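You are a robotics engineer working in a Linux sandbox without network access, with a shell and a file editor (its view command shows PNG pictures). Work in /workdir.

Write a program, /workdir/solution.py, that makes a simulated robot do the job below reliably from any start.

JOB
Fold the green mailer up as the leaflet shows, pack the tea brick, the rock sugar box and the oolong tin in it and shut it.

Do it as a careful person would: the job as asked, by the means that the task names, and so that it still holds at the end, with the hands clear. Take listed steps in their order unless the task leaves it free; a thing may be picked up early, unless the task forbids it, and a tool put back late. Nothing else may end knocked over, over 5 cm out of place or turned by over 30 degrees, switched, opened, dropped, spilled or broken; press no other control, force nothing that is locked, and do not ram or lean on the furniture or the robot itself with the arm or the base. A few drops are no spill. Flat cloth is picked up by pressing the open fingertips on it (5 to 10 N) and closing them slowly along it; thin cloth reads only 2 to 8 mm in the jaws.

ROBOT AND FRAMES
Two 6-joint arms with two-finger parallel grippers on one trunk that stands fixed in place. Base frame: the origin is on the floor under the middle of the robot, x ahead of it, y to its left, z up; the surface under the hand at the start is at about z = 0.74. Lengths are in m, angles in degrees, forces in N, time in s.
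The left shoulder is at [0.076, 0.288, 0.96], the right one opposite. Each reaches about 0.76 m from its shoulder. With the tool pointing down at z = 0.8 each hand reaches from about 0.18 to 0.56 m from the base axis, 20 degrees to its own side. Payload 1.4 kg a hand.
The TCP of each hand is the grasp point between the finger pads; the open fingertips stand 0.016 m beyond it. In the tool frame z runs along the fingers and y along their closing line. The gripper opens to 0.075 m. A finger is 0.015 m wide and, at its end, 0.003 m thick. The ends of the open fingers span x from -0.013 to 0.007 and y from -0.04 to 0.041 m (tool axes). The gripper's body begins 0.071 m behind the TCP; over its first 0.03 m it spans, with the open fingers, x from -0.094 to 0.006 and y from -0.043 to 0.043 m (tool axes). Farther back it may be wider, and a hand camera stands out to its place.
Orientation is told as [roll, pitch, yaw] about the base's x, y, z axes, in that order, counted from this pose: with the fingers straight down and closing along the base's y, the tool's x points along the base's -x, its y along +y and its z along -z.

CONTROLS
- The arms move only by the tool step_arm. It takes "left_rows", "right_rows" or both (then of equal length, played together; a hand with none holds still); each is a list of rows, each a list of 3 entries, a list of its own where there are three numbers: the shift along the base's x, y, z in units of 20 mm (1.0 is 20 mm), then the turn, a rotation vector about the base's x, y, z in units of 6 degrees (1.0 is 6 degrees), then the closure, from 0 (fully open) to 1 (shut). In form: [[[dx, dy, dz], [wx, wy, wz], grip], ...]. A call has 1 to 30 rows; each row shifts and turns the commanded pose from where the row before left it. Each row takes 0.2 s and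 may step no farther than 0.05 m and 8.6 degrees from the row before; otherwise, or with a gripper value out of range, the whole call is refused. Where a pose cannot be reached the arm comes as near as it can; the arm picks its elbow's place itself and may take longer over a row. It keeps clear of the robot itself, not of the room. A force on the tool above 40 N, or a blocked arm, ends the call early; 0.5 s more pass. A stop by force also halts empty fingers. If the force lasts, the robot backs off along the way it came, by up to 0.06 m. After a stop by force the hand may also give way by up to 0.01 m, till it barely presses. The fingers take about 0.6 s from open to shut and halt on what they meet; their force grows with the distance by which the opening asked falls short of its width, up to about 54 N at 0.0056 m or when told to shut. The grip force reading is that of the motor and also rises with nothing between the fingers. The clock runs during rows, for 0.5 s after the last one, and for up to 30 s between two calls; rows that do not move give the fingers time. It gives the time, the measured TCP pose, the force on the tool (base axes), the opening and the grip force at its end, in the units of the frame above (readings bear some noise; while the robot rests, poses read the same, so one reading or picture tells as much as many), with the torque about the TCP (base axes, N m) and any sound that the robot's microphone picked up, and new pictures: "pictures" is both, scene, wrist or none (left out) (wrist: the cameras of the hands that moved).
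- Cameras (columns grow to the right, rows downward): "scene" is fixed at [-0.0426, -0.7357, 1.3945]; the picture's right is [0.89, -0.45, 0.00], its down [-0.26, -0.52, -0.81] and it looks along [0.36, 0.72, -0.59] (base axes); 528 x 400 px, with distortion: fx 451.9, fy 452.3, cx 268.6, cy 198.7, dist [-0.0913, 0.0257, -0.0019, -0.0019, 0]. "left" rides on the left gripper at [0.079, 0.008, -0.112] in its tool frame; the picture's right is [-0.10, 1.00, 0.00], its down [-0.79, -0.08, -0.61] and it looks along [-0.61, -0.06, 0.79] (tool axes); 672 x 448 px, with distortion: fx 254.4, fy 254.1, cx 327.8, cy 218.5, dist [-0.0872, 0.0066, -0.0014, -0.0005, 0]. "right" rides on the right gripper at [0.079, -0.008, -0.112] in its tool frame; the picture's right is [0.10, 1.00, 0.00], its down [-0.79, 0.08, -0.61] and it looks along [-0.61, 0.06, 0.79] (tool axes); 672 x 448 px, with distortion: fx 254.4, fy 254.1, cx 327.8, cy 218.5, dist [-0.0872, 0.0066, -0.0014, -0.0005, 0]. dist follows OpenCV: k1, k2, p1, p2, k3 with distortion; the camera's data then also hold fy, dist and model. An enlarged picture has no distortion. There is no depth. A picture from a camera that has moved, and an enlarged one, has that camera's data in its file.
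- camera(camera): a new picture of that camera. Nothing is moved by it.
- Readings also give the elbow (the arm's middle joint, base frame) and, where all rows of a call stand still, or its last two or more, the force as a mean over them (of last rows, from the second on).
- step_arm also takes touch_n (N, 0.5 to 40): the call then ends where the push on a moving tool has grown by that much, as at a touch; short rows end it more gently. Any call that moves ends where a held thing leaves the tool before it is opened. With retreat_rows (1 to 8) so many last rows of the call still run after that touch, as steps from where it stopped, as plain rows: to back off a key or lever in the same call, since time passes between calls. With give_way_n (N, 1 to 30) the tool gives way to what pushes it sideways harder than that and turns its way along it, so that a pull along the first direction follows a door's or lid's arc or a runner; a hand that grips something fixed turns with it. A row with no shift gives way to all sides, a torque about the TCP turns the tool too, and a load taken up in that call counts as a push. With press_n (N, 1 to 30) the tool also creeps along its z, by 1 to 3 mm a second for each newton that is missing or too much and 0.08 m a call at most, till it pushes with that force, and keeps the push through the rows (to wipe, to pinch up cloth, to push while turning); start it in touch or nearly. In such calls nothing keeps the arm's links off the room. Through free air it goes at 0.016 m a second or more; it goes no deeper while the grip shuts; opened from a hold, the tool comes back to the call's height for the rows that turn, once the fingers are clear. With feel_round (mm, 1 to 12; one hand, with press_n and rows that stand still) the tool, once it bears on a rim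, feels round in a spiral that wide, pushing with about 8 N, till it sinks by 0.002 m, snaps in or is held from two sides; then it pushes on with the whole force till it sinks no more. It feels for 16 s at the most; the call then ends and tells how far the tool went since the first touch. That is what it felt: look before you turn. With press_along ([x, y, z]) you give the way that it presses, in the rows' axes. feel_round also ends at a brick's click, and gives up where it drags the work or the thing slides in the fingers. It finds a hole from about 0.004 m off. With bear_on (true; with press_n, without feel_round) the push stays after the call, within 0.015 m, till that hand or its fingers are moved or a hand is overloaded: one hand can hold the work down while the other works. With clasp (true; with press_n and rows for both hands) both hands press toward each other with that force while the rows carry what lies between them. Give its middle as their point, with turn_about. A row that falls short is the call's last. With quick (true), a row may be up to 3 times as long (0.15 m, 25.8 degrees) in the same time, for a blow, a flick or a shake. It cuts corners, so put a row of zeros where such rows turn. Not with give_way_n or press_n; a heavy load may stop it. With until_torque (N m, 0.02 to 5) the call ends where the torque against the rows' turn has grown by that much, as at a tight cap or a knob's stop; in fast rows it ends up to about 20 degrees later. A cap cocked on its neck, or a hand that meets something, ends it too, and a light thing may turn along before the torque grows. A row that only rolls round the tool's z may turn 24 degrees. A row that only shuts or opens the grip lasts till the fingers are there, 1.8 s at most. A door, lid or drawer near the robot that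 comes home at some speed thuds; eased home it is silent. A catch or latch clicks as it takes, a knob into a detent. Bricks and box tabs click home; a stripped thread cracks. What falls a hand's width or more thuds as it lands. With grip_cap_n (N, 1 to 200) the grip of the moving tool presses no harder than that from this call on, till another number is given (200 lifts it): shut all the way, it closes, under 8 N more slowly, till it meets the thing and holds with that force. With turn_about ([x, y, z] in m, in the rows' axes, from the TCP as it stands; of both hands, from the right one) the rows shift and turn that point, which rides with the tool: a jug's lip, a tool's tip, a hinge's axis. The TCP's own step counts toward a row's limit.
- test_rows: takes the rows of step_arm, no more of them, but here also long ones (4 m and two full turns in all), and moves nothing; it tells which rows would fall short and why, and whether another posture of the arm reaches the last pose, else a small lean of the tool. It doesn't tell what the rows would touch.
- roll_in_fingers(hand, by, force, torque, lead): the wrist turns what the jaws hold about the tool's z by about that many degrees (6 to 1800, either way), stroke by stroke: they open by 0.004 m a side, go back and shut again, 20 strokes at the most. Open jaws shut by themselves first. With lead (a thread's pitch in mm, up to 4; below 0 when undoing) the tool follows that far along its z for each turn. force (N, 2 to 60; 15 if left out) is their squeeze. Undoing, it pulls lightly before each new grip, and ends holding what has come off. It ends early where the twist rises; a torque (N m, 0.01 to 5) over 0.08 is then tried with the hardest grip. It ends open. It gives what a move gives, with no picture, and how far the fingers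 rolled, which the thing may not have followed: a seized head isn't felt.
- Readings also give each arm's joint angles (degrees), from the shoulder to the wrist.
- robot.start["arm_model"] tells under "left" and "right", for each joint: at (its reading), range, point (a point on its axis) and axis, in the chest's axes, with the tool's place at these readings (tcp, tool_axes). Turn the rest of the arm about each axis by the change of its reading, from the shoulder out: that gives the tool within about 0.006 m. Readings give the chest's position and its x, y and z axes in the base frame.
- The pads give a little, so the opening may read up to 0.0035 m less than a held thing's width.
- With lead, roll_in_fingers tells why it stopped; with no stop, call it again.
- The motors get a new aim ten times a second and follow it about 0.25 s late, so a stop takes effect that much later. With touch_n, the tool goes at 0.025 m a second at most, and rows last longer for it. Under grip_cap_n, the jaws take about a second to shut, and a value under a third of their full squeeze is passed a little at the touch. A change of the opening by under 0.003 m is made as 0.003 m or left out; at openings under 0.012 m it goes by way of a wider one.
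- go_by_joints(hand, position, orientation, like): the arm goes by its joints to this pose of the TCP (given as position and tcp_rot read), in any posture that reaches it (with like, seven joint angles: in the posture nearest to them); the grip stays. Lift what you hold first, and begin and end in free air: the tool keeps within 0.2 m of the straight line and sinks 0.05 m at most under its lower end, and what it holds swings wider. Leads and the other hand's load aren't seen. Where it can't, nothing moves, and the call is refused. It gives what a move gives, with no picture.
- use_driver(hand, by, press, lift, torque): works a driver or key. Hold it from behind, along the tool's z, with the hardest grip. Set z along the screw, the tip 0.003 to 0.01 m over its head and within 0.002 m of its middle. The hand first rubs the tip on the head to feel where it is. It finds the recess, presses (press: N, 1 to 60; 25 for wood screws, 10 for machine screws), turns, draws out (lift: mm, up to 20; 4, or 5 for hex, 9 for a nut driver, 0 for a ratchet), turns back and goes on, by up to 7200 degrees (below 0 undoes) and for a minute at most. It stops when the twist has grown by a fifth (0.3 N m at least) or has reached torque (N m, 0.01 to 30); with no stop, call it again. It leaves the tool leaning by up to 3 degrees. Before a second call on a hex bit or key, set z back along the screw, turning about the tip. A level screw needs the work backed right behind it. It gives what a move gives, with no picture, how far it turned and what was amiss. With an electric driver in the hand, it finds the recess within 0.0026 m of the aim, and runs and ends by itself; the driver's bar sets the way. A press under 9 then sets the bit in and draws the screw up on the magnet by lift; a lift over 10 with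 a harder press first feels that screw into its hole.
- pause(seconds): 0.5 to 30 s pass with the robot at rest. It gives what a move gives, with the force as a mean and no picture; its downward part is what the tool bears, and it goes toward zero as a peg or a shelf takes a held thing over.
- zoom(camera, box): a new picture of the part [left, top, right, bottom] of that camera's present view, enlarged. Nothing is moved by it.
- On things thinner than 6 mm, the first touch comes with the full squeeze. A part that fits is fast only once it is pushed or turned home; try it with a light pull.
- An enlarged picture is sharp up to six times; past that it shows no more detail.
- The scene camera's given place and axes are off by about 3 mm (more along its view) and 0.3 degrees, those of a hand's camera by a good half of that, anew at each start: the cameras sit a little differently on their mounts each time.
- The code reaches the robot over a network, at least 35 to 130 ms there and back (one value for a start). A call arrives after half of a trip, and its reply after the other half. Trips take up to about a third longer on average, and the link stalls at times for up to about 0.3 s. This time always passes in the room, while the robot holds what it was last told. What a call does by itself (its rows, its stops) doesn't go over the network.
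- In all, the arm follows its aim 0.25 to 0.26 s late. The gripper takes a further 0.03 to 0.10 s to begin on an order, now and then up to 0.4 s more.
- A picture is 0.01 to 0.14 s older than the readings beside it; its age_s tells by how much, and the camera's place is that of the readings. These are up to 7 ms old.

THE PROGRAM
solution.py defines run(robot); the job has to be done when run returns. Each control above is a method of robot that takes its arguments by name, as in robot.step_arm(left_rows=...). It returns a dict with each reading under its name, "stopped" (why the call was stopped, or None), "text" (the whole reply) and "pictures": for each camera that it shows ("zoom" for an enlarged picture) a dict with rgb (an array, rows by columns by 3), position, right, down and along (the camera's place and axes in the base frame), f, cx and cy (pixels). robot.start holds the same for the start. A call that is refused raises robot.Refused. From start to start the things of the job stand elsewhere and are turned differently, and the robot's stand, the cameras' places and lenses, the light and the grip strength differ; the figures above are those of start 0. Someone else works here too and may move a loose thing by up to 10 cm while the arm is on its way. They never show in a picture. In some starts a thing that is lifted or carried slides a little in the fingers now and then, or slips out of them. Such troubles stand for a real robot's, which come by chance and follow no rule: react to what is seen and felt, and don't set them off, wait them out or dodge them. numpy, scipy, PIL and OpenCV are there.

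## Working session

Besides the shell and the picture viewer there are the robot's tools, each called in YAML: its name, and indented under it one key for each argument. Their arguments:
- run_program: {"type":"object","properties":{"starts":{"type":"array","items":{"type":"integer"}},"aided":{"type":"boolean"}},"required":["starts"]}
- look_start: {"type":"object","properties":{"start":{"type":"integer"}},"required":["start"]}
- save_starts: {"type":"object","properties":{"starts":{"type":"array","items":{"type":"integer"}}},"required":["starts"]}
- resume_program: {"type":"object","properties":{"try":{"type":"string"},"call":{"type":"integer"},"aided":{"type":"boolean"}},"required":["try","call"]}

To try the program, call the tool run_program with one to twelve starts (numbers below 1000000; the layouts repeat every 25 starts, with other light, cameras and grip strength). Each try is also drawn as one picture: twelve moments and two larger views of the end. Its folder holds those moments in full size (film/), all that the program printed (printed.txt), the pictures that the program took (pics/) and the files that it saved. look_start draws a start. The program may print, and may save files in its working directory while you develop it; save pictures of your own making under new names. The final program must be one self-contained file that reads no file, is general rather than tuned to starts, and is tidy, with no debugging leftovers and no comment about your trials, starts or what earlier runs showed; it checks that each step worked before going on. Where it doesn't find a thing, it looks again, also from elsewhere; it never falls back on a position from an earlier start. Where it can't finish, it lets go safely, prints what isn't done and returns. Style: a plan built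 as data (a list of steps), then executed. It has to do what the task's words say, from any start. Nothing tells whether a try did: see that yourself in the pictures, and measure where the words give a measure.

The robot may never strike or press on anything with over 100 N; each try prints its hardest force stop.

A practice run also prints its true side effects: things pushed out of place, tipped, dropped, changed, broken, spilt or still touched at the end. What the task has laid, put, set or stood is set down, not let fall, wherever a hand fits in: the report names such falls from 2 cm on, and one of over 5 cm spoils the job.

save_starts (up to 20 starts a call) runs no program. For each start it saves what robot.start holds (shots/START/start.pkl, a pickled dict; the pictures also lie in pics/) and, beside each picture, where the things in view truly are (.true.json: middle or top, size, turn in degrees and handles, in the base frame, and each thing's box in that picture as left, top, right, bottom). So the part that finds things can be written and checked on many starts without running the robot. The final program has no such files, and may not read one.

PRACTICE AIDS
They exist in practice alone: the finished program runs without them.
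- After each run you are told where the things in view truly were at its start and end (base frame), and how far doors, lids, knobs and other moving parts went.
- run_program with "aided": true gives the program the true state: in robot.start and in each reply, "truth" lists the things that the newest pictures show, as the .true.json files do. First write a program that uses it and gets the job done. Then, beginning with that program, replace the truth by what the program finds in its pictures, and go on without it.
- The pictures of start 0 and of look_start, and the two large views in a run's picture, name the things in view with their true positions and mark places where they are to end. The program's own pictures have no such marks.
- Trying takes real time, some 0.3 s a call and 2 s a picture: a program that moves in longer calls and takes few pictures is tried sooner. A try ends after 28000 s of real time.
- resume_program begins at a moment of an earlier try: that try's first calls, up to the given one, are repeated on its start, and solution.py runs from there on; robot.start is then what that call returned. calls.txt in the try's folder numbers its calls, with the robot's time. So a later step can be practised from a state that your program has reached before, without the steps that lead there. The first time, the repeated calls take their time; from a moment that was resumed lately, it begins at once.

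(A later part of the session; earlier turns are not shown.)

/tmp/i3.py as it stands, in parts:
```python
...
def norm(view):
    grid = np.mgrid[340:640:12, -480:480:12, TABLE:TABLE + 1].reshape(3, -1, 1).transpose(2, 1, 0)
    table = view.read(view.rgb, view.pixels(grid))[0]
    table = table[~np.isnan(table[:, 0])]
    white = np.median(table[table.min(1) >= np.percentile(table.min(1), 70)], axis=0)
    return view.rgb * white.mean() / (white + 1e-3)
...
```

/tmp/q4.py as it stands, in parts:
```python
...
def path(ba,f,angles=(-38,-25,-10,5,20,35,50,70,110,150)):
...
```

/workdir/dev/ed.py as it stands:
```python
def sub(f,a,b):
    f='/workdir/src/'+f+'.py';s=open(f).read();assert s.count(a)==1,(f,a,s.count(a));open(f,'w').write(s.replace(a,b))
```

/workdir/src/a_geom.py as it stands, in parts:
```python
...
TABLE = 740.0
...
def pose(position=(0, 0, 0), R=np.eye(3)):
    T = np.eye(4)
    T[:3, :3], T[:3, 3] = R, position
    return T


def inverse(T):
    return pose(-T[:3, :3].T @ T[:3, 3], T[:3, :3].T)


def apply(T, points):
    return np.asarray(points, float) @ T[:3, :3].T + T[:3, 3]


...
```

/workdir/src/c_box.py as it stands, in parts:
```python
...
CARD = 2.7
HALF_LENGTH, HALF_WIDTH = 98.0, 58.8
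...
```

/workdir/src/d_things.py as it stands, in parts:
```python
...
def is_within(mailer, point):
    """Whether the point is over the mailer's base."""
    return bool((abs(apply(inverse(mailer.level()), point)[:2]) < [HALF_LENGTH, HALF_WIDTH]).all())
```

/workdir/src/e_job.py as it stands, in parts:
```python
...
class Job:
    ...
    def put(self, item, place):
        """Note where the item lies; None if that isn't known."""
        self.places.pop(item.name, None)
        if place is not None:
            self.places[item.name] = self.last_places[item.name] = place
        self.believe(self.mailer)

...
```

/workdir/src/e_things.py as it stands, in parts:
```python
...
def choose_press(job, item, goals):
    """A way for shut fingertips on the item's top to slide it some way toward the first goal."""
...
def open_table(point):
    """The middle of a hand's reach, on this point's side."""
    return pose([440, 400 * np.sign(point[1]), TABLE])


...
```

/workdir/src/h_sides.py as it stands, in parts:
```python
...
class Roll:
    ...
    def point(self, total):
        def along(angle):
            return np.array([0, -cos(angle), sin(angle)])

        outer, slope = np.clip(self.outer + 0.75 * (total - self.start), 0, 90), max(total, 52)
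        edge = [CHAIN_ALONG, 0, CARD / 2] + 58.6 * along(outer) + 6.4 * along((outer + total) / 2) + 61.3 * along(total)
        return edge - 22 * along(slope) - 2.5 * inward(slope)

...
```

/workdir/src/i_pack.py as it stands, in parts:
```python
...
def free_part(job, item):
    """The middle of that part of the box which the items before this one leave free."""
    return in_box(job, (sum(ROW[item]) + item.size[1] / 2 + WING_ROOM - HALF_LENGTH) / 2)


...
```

```bash
cd /workdir; cat src/e_things.py; cat src/d_things.py
```

```text
# ---------------------------------------------------------------- handling the items

ITEM_GRIP = 9
HOVER = pose([0, 0, 75])
REACH_LIMIT = np.array([645, 570])     # the leaflet and the wall stand beyond
# points of the table, and the yaw of the hand that looks at them
LOOKOUTS = [(x, y * side, yaw) for x, y, yaw in ((420, 370, 90), (420, 230, 90), (330, 380, 0), (540, 380, 0), (420, 490, 90),
                                                 (540, 110, 0), (300, 110, 0)) for side in (-1, 1)]
Hold = namedtuple("Hold", "merit hand width opening pick drop goal load")


def overlook(job, point, yaw=0):
    """A view of this point of the table from as nearly above as can be, from the hand on its side."""
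    rig = job.rig
    hand = rig.left if point[1] > 40 else rig.right
    job.stand_back(rig.other(hand))
    for pitch, distance in product((8, 0, -15, -30, -45, -60), (320, 390)):
        tip = looking_at(np.array([*point[:2], TABLE]), tool(0, pitch, -yaw * hand.side), distance)
        inside = (hand.points(tip, FULL_OPEN)[:, :2] < REACH_LIMIT).all()
        if inside and hand.room(tip) > 6 and hand.margin(tip, FULL_OPEN, rig.obstacles) > 12:
            rig.travel(hand, tip, OPEN)
            break
    return rig.view(hand)


def find_item(job, item):
    """Look for the item where it was last, then from ever farther places."""
    targets = LOOKOUTS + [(*job.mailer.pose[:2, 3], 0)]
    if item.name in job.last_places:
        last = job.last_places[item.name][:2, 3]
        targets = [(*last, 0), (*last, 90)] + sorted(targets, key=lambda target: np.linalg.norm(target[:2] - last))
    job.put(item, None)
    for *point, yaw in targets:
        if item in job.notice(overlook(job, point, yaw), [other for other in ITEMS if other.name not in job.places]):
            return
    raise Trouble(f"the {item.name} isn't to be seen")


def holds(item):
    """Fingertip poses on the item, from the middle of its foot, each with the width between the jaws and a cost.

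    The item may be set down on one edge, so that the hand leans away from a wall.
    """
    for yaw, lean in product((0, 90, 180, 270), (0, -15, -31, -42, 14)):
        width, axes = item.size[1 - yaw % 180 // 90], rz(yaw) @ tool(0, lean)
        tips = [(pose([0, 0, width / 2 * abs(sin(tilt))], turn(tilt * rz(yaw)[:, 0])), abs(tilt) / 3)
                for tilt in (0, -7, 7, -13, 13)]
        if width < FULL_OPEN - 8:
            yield pose(axes @ [3, 0, 7] + [0, 0, 12 + 4 * abs(sin(lean))], axes), tips, width, abs(lean + 8) / 12 + width / 4


def choose_hold(job, item, goals):
    """The best way for one hand to take the item from its place to one of the goals, the earlier the better."""
    things, place, best = job.things(without=item), job.places[item.name], Hold(-np.inf, *[None] * 7)
    things = things[things[:, 2] > TABLE + 2 * CARD]
    at_place, *at_goals = [things[np.linalg.norm(things - where[:3, 3], axis=1) < 260] for where in [place] + goals]

    def ease(hand, tip, near, opening, hovering):
        room = min(hand.room(tip), hand.room(HOVER @ tip))
        if room < 5:
            return -np.inf
        beyond = (hand.points(tip)[:, :2] - np.maximum(REACH_LIMIT, tip[:2, 3] + 45)).max()
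        stages = [(tip, opening), (pose([0, 0, 40]) @ tip, opening)] + hovering * [(HOVER @ tip, FULL_OPEN)]
        free = min(8 - beyond / 2, *(hand.margin(*stage, near) for stage in stages))
        return min(room - 20, 0) / 3 + 2 * min(free - 8, 0) if free > -2 else -np.inf

    for hand, (hold, tilts, width, cost) in product(job.rig.hands, holds(item)):
        picks = [place @ pose(R=rz(yaw)) @ hold for yaw in range(0, 360, max(item.symmetry, 30))]
        opening = min(width + (12 if is_within(job.mailer, place[:3, 3]) else 22), FULL_OPEN)
        picks = [(ease(hand, pick, at_place, opening, True), pick) for pick in picks if pick[1, 3] * hand.side > -120]
        pick_ease, pick = max(picks, key=lambda choice: choice[0], default=(-np.inf, None))
        for (k, goal), (tilt, tilt_cost) in product(enumerate(goals), tilts):
            value = pick_ease - cost - tilt_cost - k / 2
            if value > best.merit and goal[1, 3] * hand.side > -90:
                value += ease(hand, goal @ tilt @ hold, at_goals[k], width + 6, False)
                if value > best.merit:
                    best = Hold(value, hand, width, opening, pick, goal @ tilt @ hold, goal, apply(inverse(hold), body(item)))
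    return best if best.hand else None


def choose_press(job, item, goals):
    """A way for shut fingertips on the item's top to slide it some way toward the first goal."""
    things, place = job.things(without=item), job.places[item.name]
    hand, way = job.rig.left if place[1, 3] > 0 else job.rig.right, (goals[0] - place)[:3, 3]
    boxed = is_within(job.mailer, place[:3, 3])
    things = things[things[:, 2] > TABLE + 30 * boxed]

    def is_free(tip):
        return min(hand.room(tip), hand.room(HOVER @ tip), hand.margin(tip, 0, things) - 5,
                   hand.margin(HOVER @ tip, FULL_OPEN, things)) > 3

    for swerve, pitch, yaw in product((0, 30, -30, 60, -60), (0, -15, 15, -30, -42, -52), (0, -90, 90)):
        shift = rz(swerve) @ way * 75 / max(np.linalg.norm(way), 75)
        tips = [pose(place[:3, 3] + share * shift + [0, 0, item.size[2]], tool(0, pitch, yaw * hand.side))
                for share in (0, 0.5, 1)]
        apart = boxed or all(np.linalg.norm((things - tip[:3, 3])[:, :2], axis=1).min() > 48 for tip in tips[1:])
        if apart and all(map(is_free, tips)):
            return Hold(0, hand, 0, 0, tips[0], tips[-1], pose(shift) @ place, None)
    return None


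def hover_over(job, item, goals, choose=choose_hold):
    """Bring a hand over the item, and aim anew till its camera shows the item where it was expected."""
    rig = job.rig
    for _ in range(5):
        lost = item.name not in job.places
        if lost:
            find_item(job, item)
        hold, expected = choose(job, item, goals), job.places[item.name]
        if not hold:
            return None
        job.stand_back(rig.other(hold.hand))
        rig.travel(hold.hand, HOVER @ hold.pick, OPEN)
        rig.settle(hold.hand)
        if item not in job.notice(rig.view(hold.hand), [item]):
            if lost and is_within(job.mailer, expected[:3, 3]):     # just seen from above; from here a wall hides it
                return hold
            job.put(item, None)
            continue
        seen = job.places[item.name]
        twist = wrap(heading(seen[:, 0]) - heading(expected[:, 0]), item.symmetry) * (item.symmetry == 180)
        shift = (seen - expected)[:3, 3]
        tell('hover %s %.1f' % (shift, twist))
        if np.linalg.norm(shift) < 9 and abs(twist) < 8:
            return hold._replace(pick=pose(shift) @ about(expected[:3, 3], rz(twist)) @ hold.pick)
    raise Trouble(f"the {item.name} doesn't stay in sight")


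def pick_up(job, item, hold):
    rig, hand = job.rig, hold.hand
    rig.move({hand: Way(pose([0, 0, 24]) @ hold.pick, grip=closure(hold.opening))}, pace=25, rest=1)
    rig.settle(hand)
    rig.move({hand: hold.pick}, pace=8, rest=1)
    if (hand.tip - hand.aim)[2, 3] < 6:
        rig.set_grip(hand, SHUT, ITEM_GRIP)
    job.put(item, None)
    tell('gripped %.1f of %.0f %s' % (hand.opening, hold.width, (hand.tip - hand.aim)[:3, 3]))
    if not -6 < hand.opening - hold.width < 5:
        release(job, hold)
        raise Trouble(f"the {item.name} isn't in the jaws")


def release(job, hold):
    rig, hand = job.rig, hold.hand
    rig.move({hand: [hand.aim, Way(hand.aim, grip=closure(max(hand.opening, hold.width) + 6))]}, rest=3, may_stop=True)
    rig.move({hand: HOVER @ hand.aim}, pace=20, may_stop=True)


def lower(job, hand, tip):
    """Take the load down till something bears it."""
    job.rig.settle(hand)
    job.rig.move({hand: pose([0, 0, 24]) @ tip}, pace=15, rest=1)
    job.rig.settle(hand)
    job.rig.move({hand: [tip, Way(tip, (0, 0, -3))]}, pace=7, rest=2)
    tell('down %s' % (hand.tip - hand.aim)[:3, 3])
    if (hand.tip - hand.aim)[2, 3] < -7:
        raise Trouble("nothing bears the load")


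def carry(job, item, hold, slide=(0, 0, 0)):
    """Take the item low over the table to its goal, and slide it on from there."""
    rig, hand = job.rig, hold.hand

    def above(tip):
        return pose([0, 0, 78 if is_within(job.mailer, tip[:3, 3]) else 30]) @ tip

    def ferry(tip):
        rise = (tip - hand.aim)[2, 3]
        if rise > 20:
            rig.move({hand: pose([0, 0, rise]) @ hand.aim}, pace=15)
        rig.travel(hand, tip, load=hold.load, berth=14)

    pick_up(job, item, hold)
    try:
        rig.move({hand: above(hold.pick)}, pace=12)
        beside = pose([-25, hand.side * (HALF_LENGTH + 85) + (job.mailer.pose - hold.drop)[1, 3], 30]) @ hold.drop
        to_box = is_within(job.mailer, hold.goal[:3, 3])
        if to_box and (hold.pick - beside)[1, 3] * hand.side > 40:
            ferry(beside)
        ferry(pose([-15 * to_box, 0, 0]) @ above(hold.drop))     # clear of the open lid
        rig.move({hand: above(hold.drop)})
        lower(job, hand, hold.drop)
        rig.move({hand: [hold.drop, pose(slide) @ hold.drop]}, pace=4, rest=1)
    except Trouble:
        job.last_places[item.name] = rig.refresh(hand).tip
        if abs(hand.opening - hold.width) < 6:
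            ferry(above(hold.pick))
            lower(job, hand, hold.pick)
            release(job, hold)
            job.last_places[item.name] = hold.pick
        raise
    release(job, hold)
    job.put(item, pose(slide) @ hold.goal)


def stroke(rig, hold):
    """Press the shut fingertips on what lies under them, and draw it along."""
    hand, shift = hold.hand, (hold.drop - hold.pick)[:3, 3]
    pull = 2 * shift / (np.linalg.norm(shift) + 1) - [0, 0, 4]
    rig.move({hand: Way(pose([0, 0, 48]) @ hold.pick, grip=SHUT)}, pace=20, rest=2)
    rig.settle(hand)
    rig.move({hand: landing(hold.pick, 4)}, pace=8, rest=1)
    rig.move({hand: [Way(hold.pick, pull), Way(hold.drop, pull)]}, pace=10, rest=1)
    rig.move({hand: [hold.drop, HOVER @ hold.drop]}, pace=20)


def slide_toward(job, item, goal):
    """Slide an item that the jaws can't get at. Gives whether a hand could do so."""
    hold = hover_over(job, item, [goal], choose_press)
    if hold:
        stroke(job.rig, hold)
        job.put(item, hold.goal)
        find_item(job, item)
    return bool(hold)


# ---------------------------------------------------------------- making room

def is_in_the_way(job, point, first=0):
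    """Whether a thing there would meet the hands at their work, or the blank from this far on its way to the work spot."""
    shift = WORK_SPOT - apply(job.mailer.pose, BLANK_MIDDLE)
    card, shares = job.mailer.cloud(), np.linspace(first / max(first, np.linalg.norm(shift), 1), 1, 6)
    swept = min(np.linalg.norm(card + share * shift - point, axis=1).min() for share in shares)
    return swept < 55 or np.linalg.norm(point - WORK_SPOT - [10, 0, 0]) < 335


def open_table(point):
    """The middle of a hand's reach, on this point's side."""
    return pose([440, 400 * np.sign(point[1]), TABLE])


def park(job, item):
    """Set the item down out of the way, on its side of the table, lying as it will in the box if that can be."""
    for _ in range(3):
        here = job.places[item.name][:3, 3]
        others = [place[:3, 3] for name, place in job.places.items() if name != item.name]
        points = [np.array([x, y * np.sign(here[1]), TABLE]) for x in range(390, 570, 35) for y in range(375, 490, 35)]
        points = [point for point in points if not is_in_the_way(job, point * [1, 0.95, 1])
                  and all(np.linalg.norm(point - other) > 92 for other in others)]
        points.sort(key=lambda point: abs(point[1]) + abs(point[0] - 400) / 3)
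        hold = hover_over(job, item, [pose(point, rz(yaw)) for yaw in (0, 45, 135, 90) for point in points[:3]])
        if hold:
            return carry(job, item, hold)
        if not slide_toward(job, item, open_table(here)):
            break
    raise Trouble(f"the {item.name} can't be set aside")


def make_room(job, attempt):
    job.notice(job.rig.view())
    for item in ITEMS:
        if item.name not in job.places:
            find_item(job, item)
    for item in sorted(ITEMS, key=lambda item: -abs(job.places[item.name][1, 3])):
        if is_in_the_way(job, job.places[item.name][:3, 3], first=30):
            park(job, item)

# ---------------------------------------------------------------- finding the things to pack

# size; by how much red exceeds blue in it, and how much at least in the box; its hue (yellow 0, red 1);
# the height where that colour begins; the turn after which it looks the same
Item = namedtuple("Item", "name size warm warm_in_box hue shown symmetry")
BRICK = Item("tea brick", (70, 45, 18), (0.14, 0.55), 0.04, (0.3, 0.62), 0, 180)
SUGAR = Item("rock sugar box", (66, 42, 20), (0.33, 3), 0.45, (0.04, 0.32), 0, 180)
TIN = Item("oolong tin", (53, 53, 21), (0.12, 3), 0.12, (0.64, 2), 11, 15)
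ITEMS = (BRICK, SUGAR, TIN)
Spot = namedtuple("Spot", "place support")


def body(item, bottom=0):
    """Points round the item's top and bottom, from the middle of its foot."""
    length, width, height = item.size
    turns = np.arange(0, 360, 15)
    rim = np.stack([cos(turns), sin(turns)], 1)
    if item.symmetry == 180:
        rim /= abs(rim).max(1)[:, None]
    return np.array([(x * length / 2, y * width / 2, z) for x, y in rim for z in (bottom, height)])


def coloured(item, view, mailer):
    """The parts of the picture that have the item's colour, with the bare table taken for white."""
    grid = np.mgrid[196:640:12, -612:613:12, TABLE:TABLE + 1].reshape(3, -1).T
    table = view.read(view.rgb, view.pixels(grid[None]))[0]
    seen = ~np.isnan(table[:, 0])
    if seen.sum() < 20:
        return np.zeros(view.blind.shape, np.uint8)
    outlying = np.maximum(340 - grid[seen, 0], abs(grid[seen, 1]) - 480).clip(0)
    table = table[seen][outlying <= np.sort(outlying)[:120].max()]
    white = np.median(table[table.min(1) >= np.percentile(table.min(1), 70)], axis=0)
    rgb = view.rgb * white.mean() / (white + 1e-3)
    warm, red = ((rgb[..., 0] - rgb[..., k]) / (rgb.mean(2) + 12) for k in (2, 1))
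    cast = np.zeros(warm.shape, np.float32)     # between the box's walls, the light is green
    inside = apply(mailer.level(), CUBE * [HALF_LENGTH - 8, HALF_WIDTH - 4, 15] + [0, 0, 20])
    if mailer.locked and apply(inverse(view.pose), inside)[:, 2].min() > 25:
        cv2.fillConvexPoly(cast, cv2.convexHull(view.pixels(inside).clip(-3000, 3000).astype(np.int32)), 1)
    least = item.warm[0] + cast * (item.warm_in_box - item.warm[0])
    mask = (least < warm) & (warm < item.warm[1]) & (item.hue[0] * warm - 0.2 * cast < red) & (red < item.hue[1] * warm)
    size = int(np.clip(3 * view.picture["f"] / (view.pose[2, 3] - TABLE), 1, 4)) * 2 + 1
    mask = cv2.morphologyEx(mask.astype(np.uint8), cv2.MORPH_CLOSE, np.ones((3, 3), np.uint8))
    return cv2.morphologyEx(mask, cv2.MORPH_OPEN, cv2.getStructuringElement(cv2.MORPH_ELLIPSE, (size, size)))


def spot_item(item, view, mailer):
    """Fit the outline of the item, lying flat, to the patches of its colour. Gives the best Spot, or None."""
    spots, corners, eye = [], body(item, item.shown), view.pose[:3, 3]

    def lying(x):
        floor = TABLE + CARD * is_within(mailer, [x[0], x[1], TABLE])
        return pose([x[0], x[1], floor], rz(x[2]))

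    def outline(x):
        local = apply(inverse(view.pose) @ lying(x), corners)
        return cv2.convexHull((view.picture["f"] * local[:, :2] / local[:, 2:].clip(1)).astype(np.float32))[:, 0]

    def beyond(x, points):
        """How far the points lie outside the outline, which blur may swell a little."""
        hull = outline(x).astype(float)
        sides = np.roll(hull, -1, 0) - hull
        normals = sides[:, ::-1] * [1, -1] / (np.linalg.norm(sides, axis=1)[:, None] + 1e-9)
        outside = (points @ normals.T - (hull * normals).sum(1))[:, np.linalg.norm(sides, axis=1) > 0.5].max(1)
        return outside + 0.5 - 2.5 * np.tanh(x[3] - 10)

    def is_cut_off(points):
        """Where the patch ends at card that stands before the item."""
        outward = points - points.mean(0)
        points = points + outward / (np.linalg.norm(outward, axis=1)[:, None] + 1e-9) * 4
        rays = np.c_[points, np.full(len(points), view.picture["f"])] @ view.pose[:3, :3].T
        tops = eye + rays * (TABLE + item.size[2] + 12 - eye[2]) / rays[:, 2:].clip(max=-1)
        return nearest_card(mailer.frames(), eye, tops) < 1

    for contour in cv2.findContours(coloured(item, view, mailer), cv2.RETR_EXTERNAL, cv2.CHAIN_APPROX_NONE)[0]:
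        points = view.undistorted(contour[:, 0])
        ray = view.pose[:3, :3] @ [*points.mean(0), view.picture["f"]]
        x, y, _ = eye + ray * (TABLE + 0.7 * item.size[2] - eye[2]) / min(ray[2], -1)
        if len(points) < 24 or not (150 < x < 760 and abs(y) < 700):
            continue
        share = cv2.contourArea(points.astype(np.float32)) / cv2.contourArea(outline([x, y, 0]))
        points = points[(view.read(view.blind, contour.transpose(1, 0, 2))[0] == 0) & ~is_cut_off(points)][::2]
        if not 0.35 < share < 1.7 or len(points) < 10:
            continue
        fit = min((least_squares(beyond, [x, y, yaw, 10], args=(points,), loss="cauchy", diff_step=1e-4, max_nfev=15)
                   for yaw in np.arange(100, 100 + item.symmetry, 45)), key=lambda fit: fit.cost)
        hull, matched = outline(fit.x), points[abs(fit.fun) < 1.2 + 0.006 * len(points)]
        if 2 * len(matched) > 0.5 * cv2.arcLength(hull, True) and len(matched) > 0.6 * len(points):
            spots.append(Spot(lying(fit.x), len(matched)))
    return max(spots, key=lambda spot: spot.support, default=None)


def spot_patch(item, view, mailer, near):
    """The middle of the largest patch of the item's colour about this point, whatever its outline; or None."""
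    _, _, stats, middles = cv2.connectedComponentsWithStats(coloured(item, view, mailer))
    rays = np.c_[view.undistorted(middles), np.full(len(middles), view.picture["f"])] @ view.pose[:3, :3].T
    pixel = (TABLE + 30 - view.pose[2, 3]) / rays[:, 2].clip(max=-1)
    points, areas = view.pose[:3, 3] + rays * pixel[:, None], stats[:, cv2.CC_STAT_AREA] * pixel ** 2
    likely = (500 < areas) & (areas < 7000) & (np.linalg.norm((points - near)[:, :2], axis=1) < 150)
    return points[np.argmax(areas * likely)] if likely.any() else None


def is_within(mailer, point):
    """Whether the point is over the mailer's base."""
    return bool((abs(apply(inverse(mailer.level()), point)[:2]) < [HALF_LENGTH, HALF_WIDTH]).all())
```

```bash
cd /workdir; cat dev/slip.py; cat /tmp/s.py; cat dev/build.py; cp -r src backup/src_084; grep -n "def landing" -A6 src/*.py; grep -n "def margin" -A22 src/b_rig.py; cat src/e_job.py
```

```text
# emulated slips (dev only): open the jaws somewhere on the way into the box
import random
SLIP = dict(left={}, at=None, hand=None, item=None)
_send, _carry2, _pack = Rig.send, carry, pack
RNG = random.Random()


def slip_send(self, rows, options):
    h = SLIP['hand']
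    if SLIP['at'] is not None and h in rows[0] and h.way.grip == SHUT and 30 < h.opening < 60 and rows[0][h][1] == SHUT:
        L = inverse(JOB.mailer.level())
        for k, row in enumerate(rows):
            p = apply(L, row[h][0][:3, 3])
            if abs(p[0]) < SLIP['at'] and abs(p[1]) < 90 and p[2] > 40:
                SLIP['at'] = None
                g = closure(h.opening + 4)
                rest = [{h: (r[h][0], g)} for r in (rows[k + 1:] + rows[-1:] * 2)[:2]]
                _send(self, (rows[:k + 1] + rest)[-30:], dict(options, grip_cap_n=200))
                h.restart(h.reading, SHUT)
                _send(self, [{h: (h.reading, SHUT)}] * 4, {})
                print(f'#{SPY.n} SLIP {SLIP["item"].name} at', p)
                return 'emulated: the held thing left the tool'
    return _send(self, rows, options)


def carry(job, item, hold, *a, **k):
    if is_within(job.mailer, hold.goal[:3, 3]) and not is_within(job.mailer, hold.pick[:3, 3]) and SLIP['left'].setdefault(item.name, 2):
        SLIP['left'][item.name] -= 1
        SLIP.update(at=RNG.uniform(*SLIP_AT), hand=hold.hand, item=item)
    try:
        _carry2(job, item, hold, *a, **k)
    finally:
        SLIP['at'] = None


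def slip_pack(job, attempt, **k):
    if attempt:
        overlook(job, job.mailer.pose[:3, 3] + [0, 60 if k['item'] is TIN else -60, 0])
        t = SPY.T.get(k['item'].name)
        print(f"{'' if k['item'].name in SPY.fresh else '#'}landed {k['item'].name}", apply(inverse(true_mailer().level()), np.array(t['centre']) * 1e3), 'tilt', t.get('tilt'), 'fresh' * (k['item'].name in SPY.fresh))
    return _pack(job, attempt, **k)


Rig.send = slip_send
PLAN[:] = [s._replace(action=slip_pack, tries=7) if s.action is _pack else s for s in PLAN]
SLIP_AT = (60, 150)
SLIP_AT=(70,90)
"""build.py [-f] [-r RUN STEP] [-l LAST] [extra.py]  -> solution.py"""
import sys,glob,pickle,base64
a=sys.argv[1:];s=''.join(open(f).read() for f in sorted(glob.glob('/workdir/src/*.py')))
if '-f' not in a:
    res=None;last=None
    if '-r' in a:
        i=a.index('-r');d=glob.glob(f'/workdir/runs/{a[i+1]}*')[0];b=open(f'{d}/st{a[i+2]}.pkl','rb').read()
        res=base64.b64encode(b).decode();print('try',d.split('/')[-1],'call',pickle.loads(b)['n'])
    if '-l' in a: last=int(a[a.index('-l')+1])
    s+=open('/workdir/dev/hooks.py').read()+f'\nRESUME={res!r}\nLAST={last}\n'
    for f in a:
        if f.endswith('.py'): s+=open(f).read()
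else:
    import re
    s=re.sub(r'(?m)^ *tell\(.*\)\n','',s)
    s=re.sub(r'\n+(# -{20})',r'\n\n\n\1',s).rstrip()+'\n'
compile(s,'solution.py','exec');open('/workdir/solution.py','w').write(s)
src/b_rig.py:57:def landing(tip, force):
src/b_rig.py-58-    """Ways that touch down gently at this pose before they press with the force."""
src/b_rig.py-59-    return [tip] + 2 * [Way(tip, (0, 0, -2))] + [Way(tip, (0, 0, -force))]
src/b_rig.py-60-
src/b_rig.py-61-
src/b_rig.py-62-class Hand:
src/b_rig.py-63-    """One arm. Its poses are the true ones of the point between the fingertips."""
119:    def margin(self, tip, opening, points):
120-        """How far the nearest of these points is outside the gripper and the wrist, at least."""
121-        palm, wrist = apply(inverse(tip), points), apply(inverse(self.wrist(tip)), points)
122-        jaw = np.c_[palm[:, 0], abs(palm[:, 1]) - opening / 2, palm[:, 2]]
123-        return min((local @ faces[:, :3].T + faces[:, 3]).max(1).min(initial=99)
124-                   for local, faces in zip([jaw, jaw, palm, palm, palm, wrist], FACES))
125-
126-    def parts(self):
127-        """Corners of the convex parts of the gripper, and of the arm behind it."""
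128-        frames = links(self.name, self.q + self.offset)
129-        gripper = [jaw for part in FINGER for jaw in jaws(part, self.opening)] + PALM
130-        arm = [np.vstack([apply(F, CUBE * 42) for F in frames[k:k + 2]]) for k in (1, 2, 3)]
131-        return [apply(self.tip, part) for part in gripper] + arm + [apply(frames[4], WRIST)]
132-
133-    def command_for(self, way):
134-        """The pose to ask for. It lies beyond the way by what friction and the push take from the soft joints."""
135-        q = self.joints(pose(self.trim) @ way.tip)
136-        self.lean = np.clip(self.lean + (q - self.goal) / 0.1, -1, 1)
137-        self.goal, self.way = q, way
138-        bent = deflection(self.name, q, apply(way.tip, [0, way.touch, 0]), way.push)
139-        return links(self.name, q - self.offset + self.lean * JOINT_STICK + bent)[-1]
140-
141-    def complete(self, ways):
# ---------------------------------------------------------------- what is known of the work

class Job:
    def __init__(self, robot):
        self.rig = Rig(robot)
        self.mailer = Mailer(pose([440, 0, TABLE]))
        self.rounds = []
        self.places, self.last_places = {}, {}

    def believe(self, mailer):
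        self.mailer = mailer
        self.rig.obstacles = self.things()

    def things(self, without=None):
        """Points all over the mailer and the items."""
        return np.vstack([self.mailer.cloud()] + [apply(self.places[item.name], body(item) * [share, share, 1])
                                                  for item in ITEMS if item.name in self.places and item is not without
                                                  for share in (1, 0.7, 0.35)])

    def put(self, item, place):
        """Note where the item lies; None if that isn't known."""
        self.places.pop(item.name, None)
        if place is not None:
            self.places[item.name] = self.last_places[item.name] = place
        self.believe(self.mailer)

    def notice(self, view, items=ITEMS):
        """Note the places of those items that the view shows, and give them."""
        spots = {item: spot_item(item, view, self.mailer) for item in items}
        for item, spot in spots.items():
            if spot:
                self.put(item, spot.place)
        return [item for item in items if spots[item]]

    def look(self, unsure=None, shift=4, states=({},)):
        """Bring the model up to date.

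        unsure gives the range of each crease that has been worked on, states the ways in which it may have been left.
        """
        views = [self.rig.view(hand) for hand in self.rig.hands] + [self.rig.view()]
        fit = max((track_mailer(self.mailer.folded(state), views, unsure or {}, shift) for state in states), key=merit)
        if fit.support < 40 or fit.misfit > 0.5:
            raise Trouble("the mailer isn't seen as expected")
        self.believe(fit.mailer)
        return fit

    def let_go(self):
        """Stop pushing, open jaws that hold something, and draw the hands back."""
        rig = self.rig
        rig.refresh(rig.left)
        for hand in rig.hands:
            hand.restart(hand.command, hand.way.grip)
        rig.move({hand: hand.way._replace(grip=closure(hand.opening + 16) if hand.opening > 0.4 else hand.way.grip)
                  for hand in rig.hands}, rest=3, may_stop=True)
        for hand in rig.hands:
            ways = [pose([0, 0, up]) @ hand.aim @ pose([0, 0, -back]) for back, up in ((55, 15), (0, 55), (25, 0))]
            if hand.aim[2, 3] < TABLE + 200:
                rig.move({hand: next((way for way in ways if hand.room(way) > 1), hand.aim)}, pace=15, may_stop=True)

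    def stand_back(self, *hands, grip=None):
        """Take these hands up to their own sides, from where they overlook the work."""
        for hand in hands or self.rig.hands:
            post = looking_at(np.array([400, 70 * hand.side, TABLE]), tool(-40 * hand.side), 420)
            if grip is not None or max(gap(hand.aim, post)) > 1:
                self.rig.travel(hand, post, grip)

    def peer(self, hand):
        """Have this hand look closely at its own side of the box, and the other one from afar."""
        self.stand_back(self.rig.other(hand))
        target = apply(self.mailer.level(), [-HALF_LENGTH * hand.side, -10, 30])
        self.rig.travel(hand, looking_at(target, tool(-28 * hand.side, -4), 270))


def find_blank(job, attempt):
    rig = job.rig
    for hand in rig.hands[::-1]:
        target = np.array([430 + 50 * attempt, 60 * hand.side, TABLE])
        rig.travel(hand, looking_at(target, tool(-20 * hand.side, -12), 440), OPEN)
    doubt = (3, 0.5) if job.rounds else (20, 5)
    views = [rig.view()] + [rig.view(hand, doubt) for hand in rig.hands]
    fit = search_mailer(Mailer(pose([440, 0, TABLE])), views, 240, 180)
    if fit.support < 200 or fit.misfit > 0.5:
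        raise Trouble("the flat mailer isn't to be seen")
    job.believe(fit.mailer)


def gauge_arms(job, attempt, postures):
    """Look at the flat blank in many postures: its known outline shows how far the joints' readings are off."""
    rig, sightings = job.rig, []
    if attempt:
        find_blank(job, 0)
    middle = apply(job.mailer.pose, [0, 60, 0])
    for hand in rig.hands:
        job.stand_back(rig.other(hand))
        for roll, pitch, yaw, distance, ahead in postures:
            axes = tool(-roll * hand.side, pitch, yaw * hand.side)
            choices = [looking_at(middle + [ahead - back, aside * hand.side, 0], axes, distance)
                       for back in (0, 50, 100, 150) for aside in (0, 60, 120)]
            for tip in choices:
                if hand.room(tip) > 6 and hand.points(tip)[:, 0].max() < 620:
                    rig.travel(hand, tip)
                    sightings.append(sight_blank(rig, hand, job.mailer, (4, 1) if job.rounds else (20, 5)))
                    break
    sightings = [s for s in sightings if s]
    if min(sum(s.hand == name for s in sightings) for name in HANDS) < 0.6 * len(postures):
        raise Trouble("the blank was lost from sight")
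    rounds = job.rounds + [(job.mailer.pose, sightings)]
    arms, blanks, misfit = solve_arms(rounds)
    if misfit > 4:
        raise Trouble("the blank moved while it was looked at")
    job.rounds = rounds
    for hand in rig.hands:
        goal = hand.goal - hand.offset
        hand.offset, hand.mount = arms[hand.name]
        hand.goal = goal + hand.offset
        hand.way = hand.way._replace(tip=pose(-hand.trim) @ hand.tip_at(hand.goal))
    job.believe(Mailer(blanks[-1]))
```

```bash
cd /workdir; python3 - <<'E'
import sys; sys.path.insert(0,'dev')
from ed import sub
sub('i_pack', '''    away = ((free_part(job, item) if is_within(job.mailer, point) else open_table(point))[:3, 3] - point) * [1, 1, 0]
    start = np.array([*point[:2], TABLE + CARD]) - 10 * away / np.linalg.norm(away)
    job.put(item, pose(start))
    hold = choose_press(job, item, [pose(start + away * (1 + 45 / np.linalg.norm(away)))])
''', '''    start, goal = np.array([*point[:2], TABLE + CARD]), open_table(point)
    if is_within(job.mailer, point):
        level, limit = job.mailer.level(), np.array([HALF_LENGTH - 24, HALF_WIDTH - 20, 9])
        start, goal = apply(level, apply(inverse(level), start).clip(-limit, limit)), free_part(job, item)
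    away = (goal[:3, 3] - point) * [1, 1, 0]
    job.put(item, pose(start))
    hold = choose_press(job, item, [pose(start + away * (1 + 45 / np.linalg.norm(away)))])
''') if False else None
E
cat dev/ed.py
```

```text
def sub(f,a,b):
    f='/workdir/src/'+f+'.py';s=open(f).read();assert s.count(a)==1,(f,a,s.count(a));open(f,'w').write(s.replace(a,b))
```

```bash
cd /workdir; python3 - <<'E'
import sys; sys.path.insert(0,'dev')
from ed import sub
sub('i_pack', '''    away = ((free_part(job, item) if is_within(job.mailer, point) else open_table(point))[:3, 3] - point) * [1, 1, 0]
    start = np.array([*point[:2], TABLE + CARD]) - 10 * away / np.linalg.norm(away)
    job.put(item, pose(start))
''', '''    start, goal = np.array([*point[:2], TABLE + CARD]), open_table(point)
    if is_within(job.mailer, point):
        level, limit = job.mailer.level(), np.array([HALF_LENGTH - 25, HALF_WIDTH - 22, 9])     # room for the fingers
        start, goal = apply(level, apply(inverse(level), start).clip(-limit, limit)), free_part(job, item)
    away = (goal[:3, 3] - point) * [1, 1, 0]
    job.put(item, pose(start))
''')
E
python3 dev/build.py -r 078_start107 19 -l 23 dev/slip.py /tmp/s.py
```

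```text
try 078_start107 call 449
```

resume_program:
  try: "078_start107"
  call: 449
  aided: true

```text
start 107: the program ran to its end; ended at 2306 s after 578 calls; force stops 1, the hardest at 40 N; side effects: gift tin was dropped, not set down; tea brick was let fall 4 cm into its place; rock sugar box was let fall 5 cm into its place; oolong tin was let fall 11 cm into its place; picture: runs/085_start107/film.png
truly, at the start (base frame, m): green mailer middle [0.363, 0.063, 0.741], turned -88.0 degrees; tea brick middle [0.432, -0.21, 0.749], turned -64.0 degrees; green mailer inside top [0.367, 0.063, 0.743], turned -88.0 degrees; rock sugar box middle [0.558, -0.197, 0.75], turned 8.0 degrees; oolong tin middle [0.446, 0.309, 0.75], turned -52.0 degrees; green mailer right inner wall middle [0.371, -0.128, 0.741], turned to 0.0 degrees (shut 90.0, open 0.0); green mailer front wall middle [0.275, 0.06, 0.741], turned to 0.0 degrees (shut 90.0, open 0.0); green mailer right wall top middle [0.369, -0.096, 0.741], turned to 0.0 degrees (shut 90.0, open 0.0); green mailer left front ear middle [0.271, 0.18, 0.741], turned to -0.0 degrees (shut 90.0, open 0.0); green mailer left outer wall middle [0.357, 0.191, 0.741], turned to -0.0 degrees (shut 90.0, open 0.0); green mailer right outer wall middle [0.368, -0.064, 0.741], turned to -0.0 degrees (shut 90.0, open 0.0); green mailer left wall top middle [0.356, 0.223, 0.741], turned to 0.0 degrees (shut 90.0, open 0.0); green mailer right front ear middle [0.281, -0.061, 0.741], turned to -0.0 degrees (shut 90.0, open 0.0); green mailer left inner wall middle [0.354, 0.255, 0.741], turned to 0.0 degrees (shut 90.0, open 0.0); green mailer left back ear middle [0.444, 0.188, 0.741], turned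 to 0.0 degrees (shut 90.0, open 0.0); green mailer back wall middle [0.451, 0.067, 0.741], turned to -0.0 degrees (shut 90.0, open 0.0)
truly, at the end (base frame, m): green mailer middle [0.446, 0.168, 0.741], turned -79.0 degrees; tea brick middle [0.455, 0.12, 0.752], turned 11.0 degrees; green mailer inside top [0.45, 0.169, 0.743], turned -79.0 degrees; rock sugar box middle [0.479, 0.105, 0.771], turned 11.0 degrees; oolong tin middle [0.436, 0.218, 0.753], turned -137.0 degrees; green mailer tuck flap middle [0.506, 0.18, 0.94], turned to -0.0 degrees (shut 90.0, open 0.0); green mailer lid middle [0.505, 0.18, 0.857], turned to -0.6 degrees (shut 90.0, open 0.0); green mailer front wall middle [0.388, 0.157, 0.77], turned to 89.4 degrees (shut 90.0, open 0.0); green mailer right wall top middle [0.464, 0.075, 0.799], turned to 93.9 degrees (shut 90.0, open 0.0); green mailer right lid wing middle [0.526, 0.074, 0.858], turned to 0.1 degrees (shut 90.0, open 0.0); green mailer left wall top middle [0.428, 0.262, 0.799], turned to 92.9 degrees (shut 90.0, open 0.0); green mailer left lid wing middle [0.484, 0.286, 0.858], turned to 0.0 degrees (shut 90.0, open 0.0); green mailer right inner wall middle [0.463, 0.079, 0.771], turned to 85.4 degrees (shut 90.0, open 0.0); green mailer right outer wall middle [0.465, 0.072, 0.771], turned to 89.5 degrees (shut 90.0, open 0.0); green mailer back wall middle [0.504, 0.18, 0.771], turned to 89.7 degrees (shut 90.0, open 0.0); green mailer left inner wall middle [0.428, 0.258, 0.771], turned to 86.4 degrees (shut 90.0, open 0.0)
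truly, parts that move: green mailer right inner wall turns from 90 (shut) to 0 (open) degrees: 0 at the start, 0 to 87.1 on the way, 85.4 at the end; green mailer front wall turns from 90 (shut) to 0 (open) degrees: 0 at the start, 0 to 90.1 on the way, 89.4 at the end; green mailer right wall top turns from 90 (shut) to 0 (open) degrees: 0 at the start, 0 to 94.7 on the way, 93.9 at the end; green mailer left front ear turns from 90 (shut) to 0 (open) degrees: -0 at the start, -0 to 89.5 on the way, 89.5 at the end; green mailer left outer wall turns from 90 (shut) to 0 (open) degrees: -0 at the start, -0 to 89.5 on the way, 89.5 at the end; green mailer right outer wall turns from 90 (shut) to 0 (open) degrees: -0 at the start, -0 to 89.6 on the way, 89.5 at the end; green mailer left wall top turns from 90 (shut) to 0 (open) degrees: 0 at the start, 0 to 92.9 on the way, 92.9 at the end; green mailer right front ear turns from 90 (shut) to 0 (open) degrees: -0 at the start, -0 to 89.5 on the way, 89.5 at the end
pack the tea brick: the arm stopped: emulated: the held thing left the tool
landed tea brick [170.1  -4.    9. ] tilt 180 fresh
pack the tea brick: the arm stopped: emulated: the held thing left the tool
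landed tea brick [72.1 -3.7 25. ] tilt 90 fresh
pack the tea brick: the arm stopped: stopped in row 8 (right hand): the force on the tool passed its limit at 40 N (the readings are from after the stop); the commanded pose is now the measured one
landed tea brick [50. -6. 12.] tilt 0 fresh
pack the tea brick: the tea brick isn't in the jaws
landed tea brick [50.8 -4.4 12. ] tilt 0 fresh
pack the rock sugar box: the arm stopped: emulated: the held thing left the tool
landed rock sugar box [76.4 -9.7 41. ] tilt 79 fresh
pack the rock sugar box: the rock sugar box doesn't stay in sight
landed rock sugar box [76.4 -9.7 41. ] tilt 79 fresh
pack the rock sugar box: the rock sugar box isn't in the jaws
landed rock sugar box [61.9 -4.4 31. ] tilt 180 fresh
pack the rock sugar box: the rock sugar box isn't in the jaws
landed rock sugar box [ 46.7 -11.3  31. ] tilt 180 fresh
pack the oolong tin: the arm stopped: emulated: the held thing left the tool
landed oolong tin [-54.4   2.5  13. ] tilt 0 fresh
END fr=89 ba=90 LFE=90 LBE=90 LW=90 LT=93 LI=86 RFE=90 RBE=90 RW=90 RT=94 RI=85
```

```bash
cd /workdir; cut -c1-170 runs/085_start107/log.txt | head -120
```

```text
#454 hover [-1.3  1.8  0. ] 0.2 T@442,-4,-91 fr=90 ba=89 LFE=90 LBE=90 LW=90 LT=93 LI=86 RFE=90 RBE=90 RW=90 RT=92 RI=87
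#460 gripped 44.6 of 45 [-1.8  0.1 -0.3] T@442,-4,-91
#465 SLIP tea brick at [ 79.3  -6.7 119.6]
pack the tea brick: the arm stopped: emulated: the held thing left the tool
#474 look s486 m0.28 d [-17.    0.1] 0.5 
landed tea brick [170.1  -4.    9. ] tilt 180 fresh
#483 hover [-2.9  0.6  0. ] -0.1 T@442,-3,-91
#488 gripped 44.8 of 45 [-2.3 -1.6 -1.4] T@442,-3,-91
#492 SLIP tea brick at [ 76.   -4.  118.4]
pack the tea brick: the arm stopped: emulated: the held thing left the tool
#501 look s495 m0.26 d [-17.3  -0.6] 0.5 
landed tea brick [72.1 -3.7 25. ] tilt 90 fresh
#511 patch [69.9 -3.4 30. ] True T@442,-3,-91
  #519 stopped: stopped in row 8 (right hand): the force on the tool passed its limit at 40 N (the readings are from 
pack the tea brick: the arm stopped: stopped in row 8 (right hand): the force on the tool passed its limit at 40 N (the readings are from after the stop); the commanded p
#527 look s490 m0.26 d [-16.7   0.5] -0.4 
landed tea brick [50. -6. 12.] tilt 0 fresh
#536 patch [ 51.  -13.7  30. ] True T@442,-5,-90
#553 gripped 56.7 of 45 [10.  -7.2 12.4] T@462,53,-85
pack the tea brick: the tea brick isn't in the jaws
#562 look s512 m0.23 d [-15.5   2.6] 0.0 
landed tea brick [50.8 -4.4 12. ] tilt 0 fresh
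#570 patch [ 52.4 -12.7  30. ] False T@462,51,-85
#585 hover [0.1 1.1 0. ] -0.1 T@462,51,-85
#594 seen -45.9 T@462,53,-85
#597 hover [-0.5  2.1  0. ] 1.0 T@462,53,-85
#603 gripped 44.8 of 45 [ 1.5 -0.3  1.7] T@462,53,-85
#611 down [-1.3  1.   0.6] T@462,53,-85
#617 seen 0.5 T@462,53,-85
#617 [19] pack the tea brick (6s) @446,54,-85 | T@462,53,-85
   items  brick[51.1 -1.5 12. ]y-90t0
#622 hover [-5.   0.8  0. ] -0.1 T@462,53,-85
#628 gripped 41.3 of 42 [-0.2 -0.4 -0.3] T@462,53,-85
#633 SLIP rock sugar box at [ 74.2  -7.  122.9]
pack the rock sugar box: the arm stopped: emulated: the held thing left the tool
#642 look s530 m0.25 d [-14.7   3.1] 0.1 
landed rock sugar box [76.4 -9.7 41. ] tilt 79 fresh
pack the rock sugar box: the rock sugar box doesn't stay in sight
#806 look s495 m0.25 d [-14.8   2.6] -0.0 
landed rock sugar box [76.4 -9.7 41. ] tilt 79 fresh
#814 patch [79.9  0.4 30. ] True T@462,53,-85
#821 JUMP tea brick [0.466, 0.002, 0.752] -> [0.468, 0.034, 0.752]
#830 JUMP tea brick [0.468, 0.034, 0.752] -> [0.478, 0.024, 0.752]
#834 gripped 53.7 of 42 [ 22.  -15.   33.9] T@472,77,-83 RT=94 RI=85
#836 JUMP tea brick [0.478, 0.025, 0.752] -> [0.466, 0.043, 0.752]
pack the rock sugar box: the rock sugar box isn't in the jaws
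#844 look s481 m0.23 d [-14.6   2.4] 0.0 
landed rock sugar box [61.9 -4.4 31. ] tilt 180 fresh
#852 patch [61.6 -1.4 30. ] True T@461,96,-85
#853 DRIFT right [-5.3  4.7 -1.8] 0.9 [0. 0. 0.] [-0.1, -0.6, 0.3]
#860 JUMP tea brick [0.467, 0.042, 0.752] -> [0.479, 0.099, 0.752]
#873 JUMP tea brick [0.479, 0.093, 0.752] -> [0.485, 0.081, 0.752]
#873 gripped 53.7 of 42 [10.  -7.1 12.1] T@475,132,-80
pack the rock sugar box: the rock sugar box isn't in the jaws
#883 look s466 m0.20 d [-13.9   4.2] 0.5 
landed rock sugar box [ 46.7 -11.3  31. ] tilt 180 fresh
#891 patch [47.6 -9.9 30. ] False T@472,131,-80
#909 JUMP tea brick [0.482, 0.084, 0.752] -> [0.471, 0.09, 0.752]
#912 seen 54.2 T@463,137,-80
#928 seen 57.1 T@460,140,-80
#946 seen 61.1 T@459,144,-80
#946 [20] pack the rock sugar box (15s) @458,135,-79 | T@459,144,-80
   items  brick[49.6 -0.6 12. ]y-90t0 box[66.7 15.6 31. ]y-90t180
#951 hover [-1.8 -0.   0. ] -0.0 T@459,144,-80
#954 gripped 51.6 of 53 [-1.2 -0.5 -0.8] T@459,144,-80
  #958 heard: thud
#959 SLIP oolong tin at [-61.8  -5.  158.9]
pack the oolong tin: the arm stopped: emulated: the held thing left the tool
#968 look s517 m0.20 d [-13.3   3.4] -0.1 
landed oolong tin [-54.4   2.5  13. ] tilt 0 fresh
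#977 hover [-0.2  0.4  0. ] 0.0 T@459,144,-80
#985 seen -4.2 T@459,144,-80
#989 hover [1.3 0.6 0. ] -0.0 T@459,144,-80
#996 seen -4.3 T@459,144,-80
#1000 hover [0.8 0.  0. ] -0.0 T@459,144,-80
#1008 seen -5.6 T@459,144,-80
#1008 [21] pack the oolong tin (4s) @446,147,-80 | T@459,144,-80
   items  brick[49.6 -0.6 12. ]y-90t0 box[66.7 15.6 31. ]y-90t180 tin[-50.6   0.8  13. ]y-58t0
#1024 JUMP tea brick [0.475, 0.091, 0.752] -> [0.455, 0.12, 0.752]
#1027 [22] see that all three leave room for the lid (1s) @446,147,-80 | T@446,168,-79
END fr=89 ba=90 LFE=90 LBE=90 LW=90 LT=93 LI=86 RFE=90 RBE=90 RW=90 RT=94 RI=85
```

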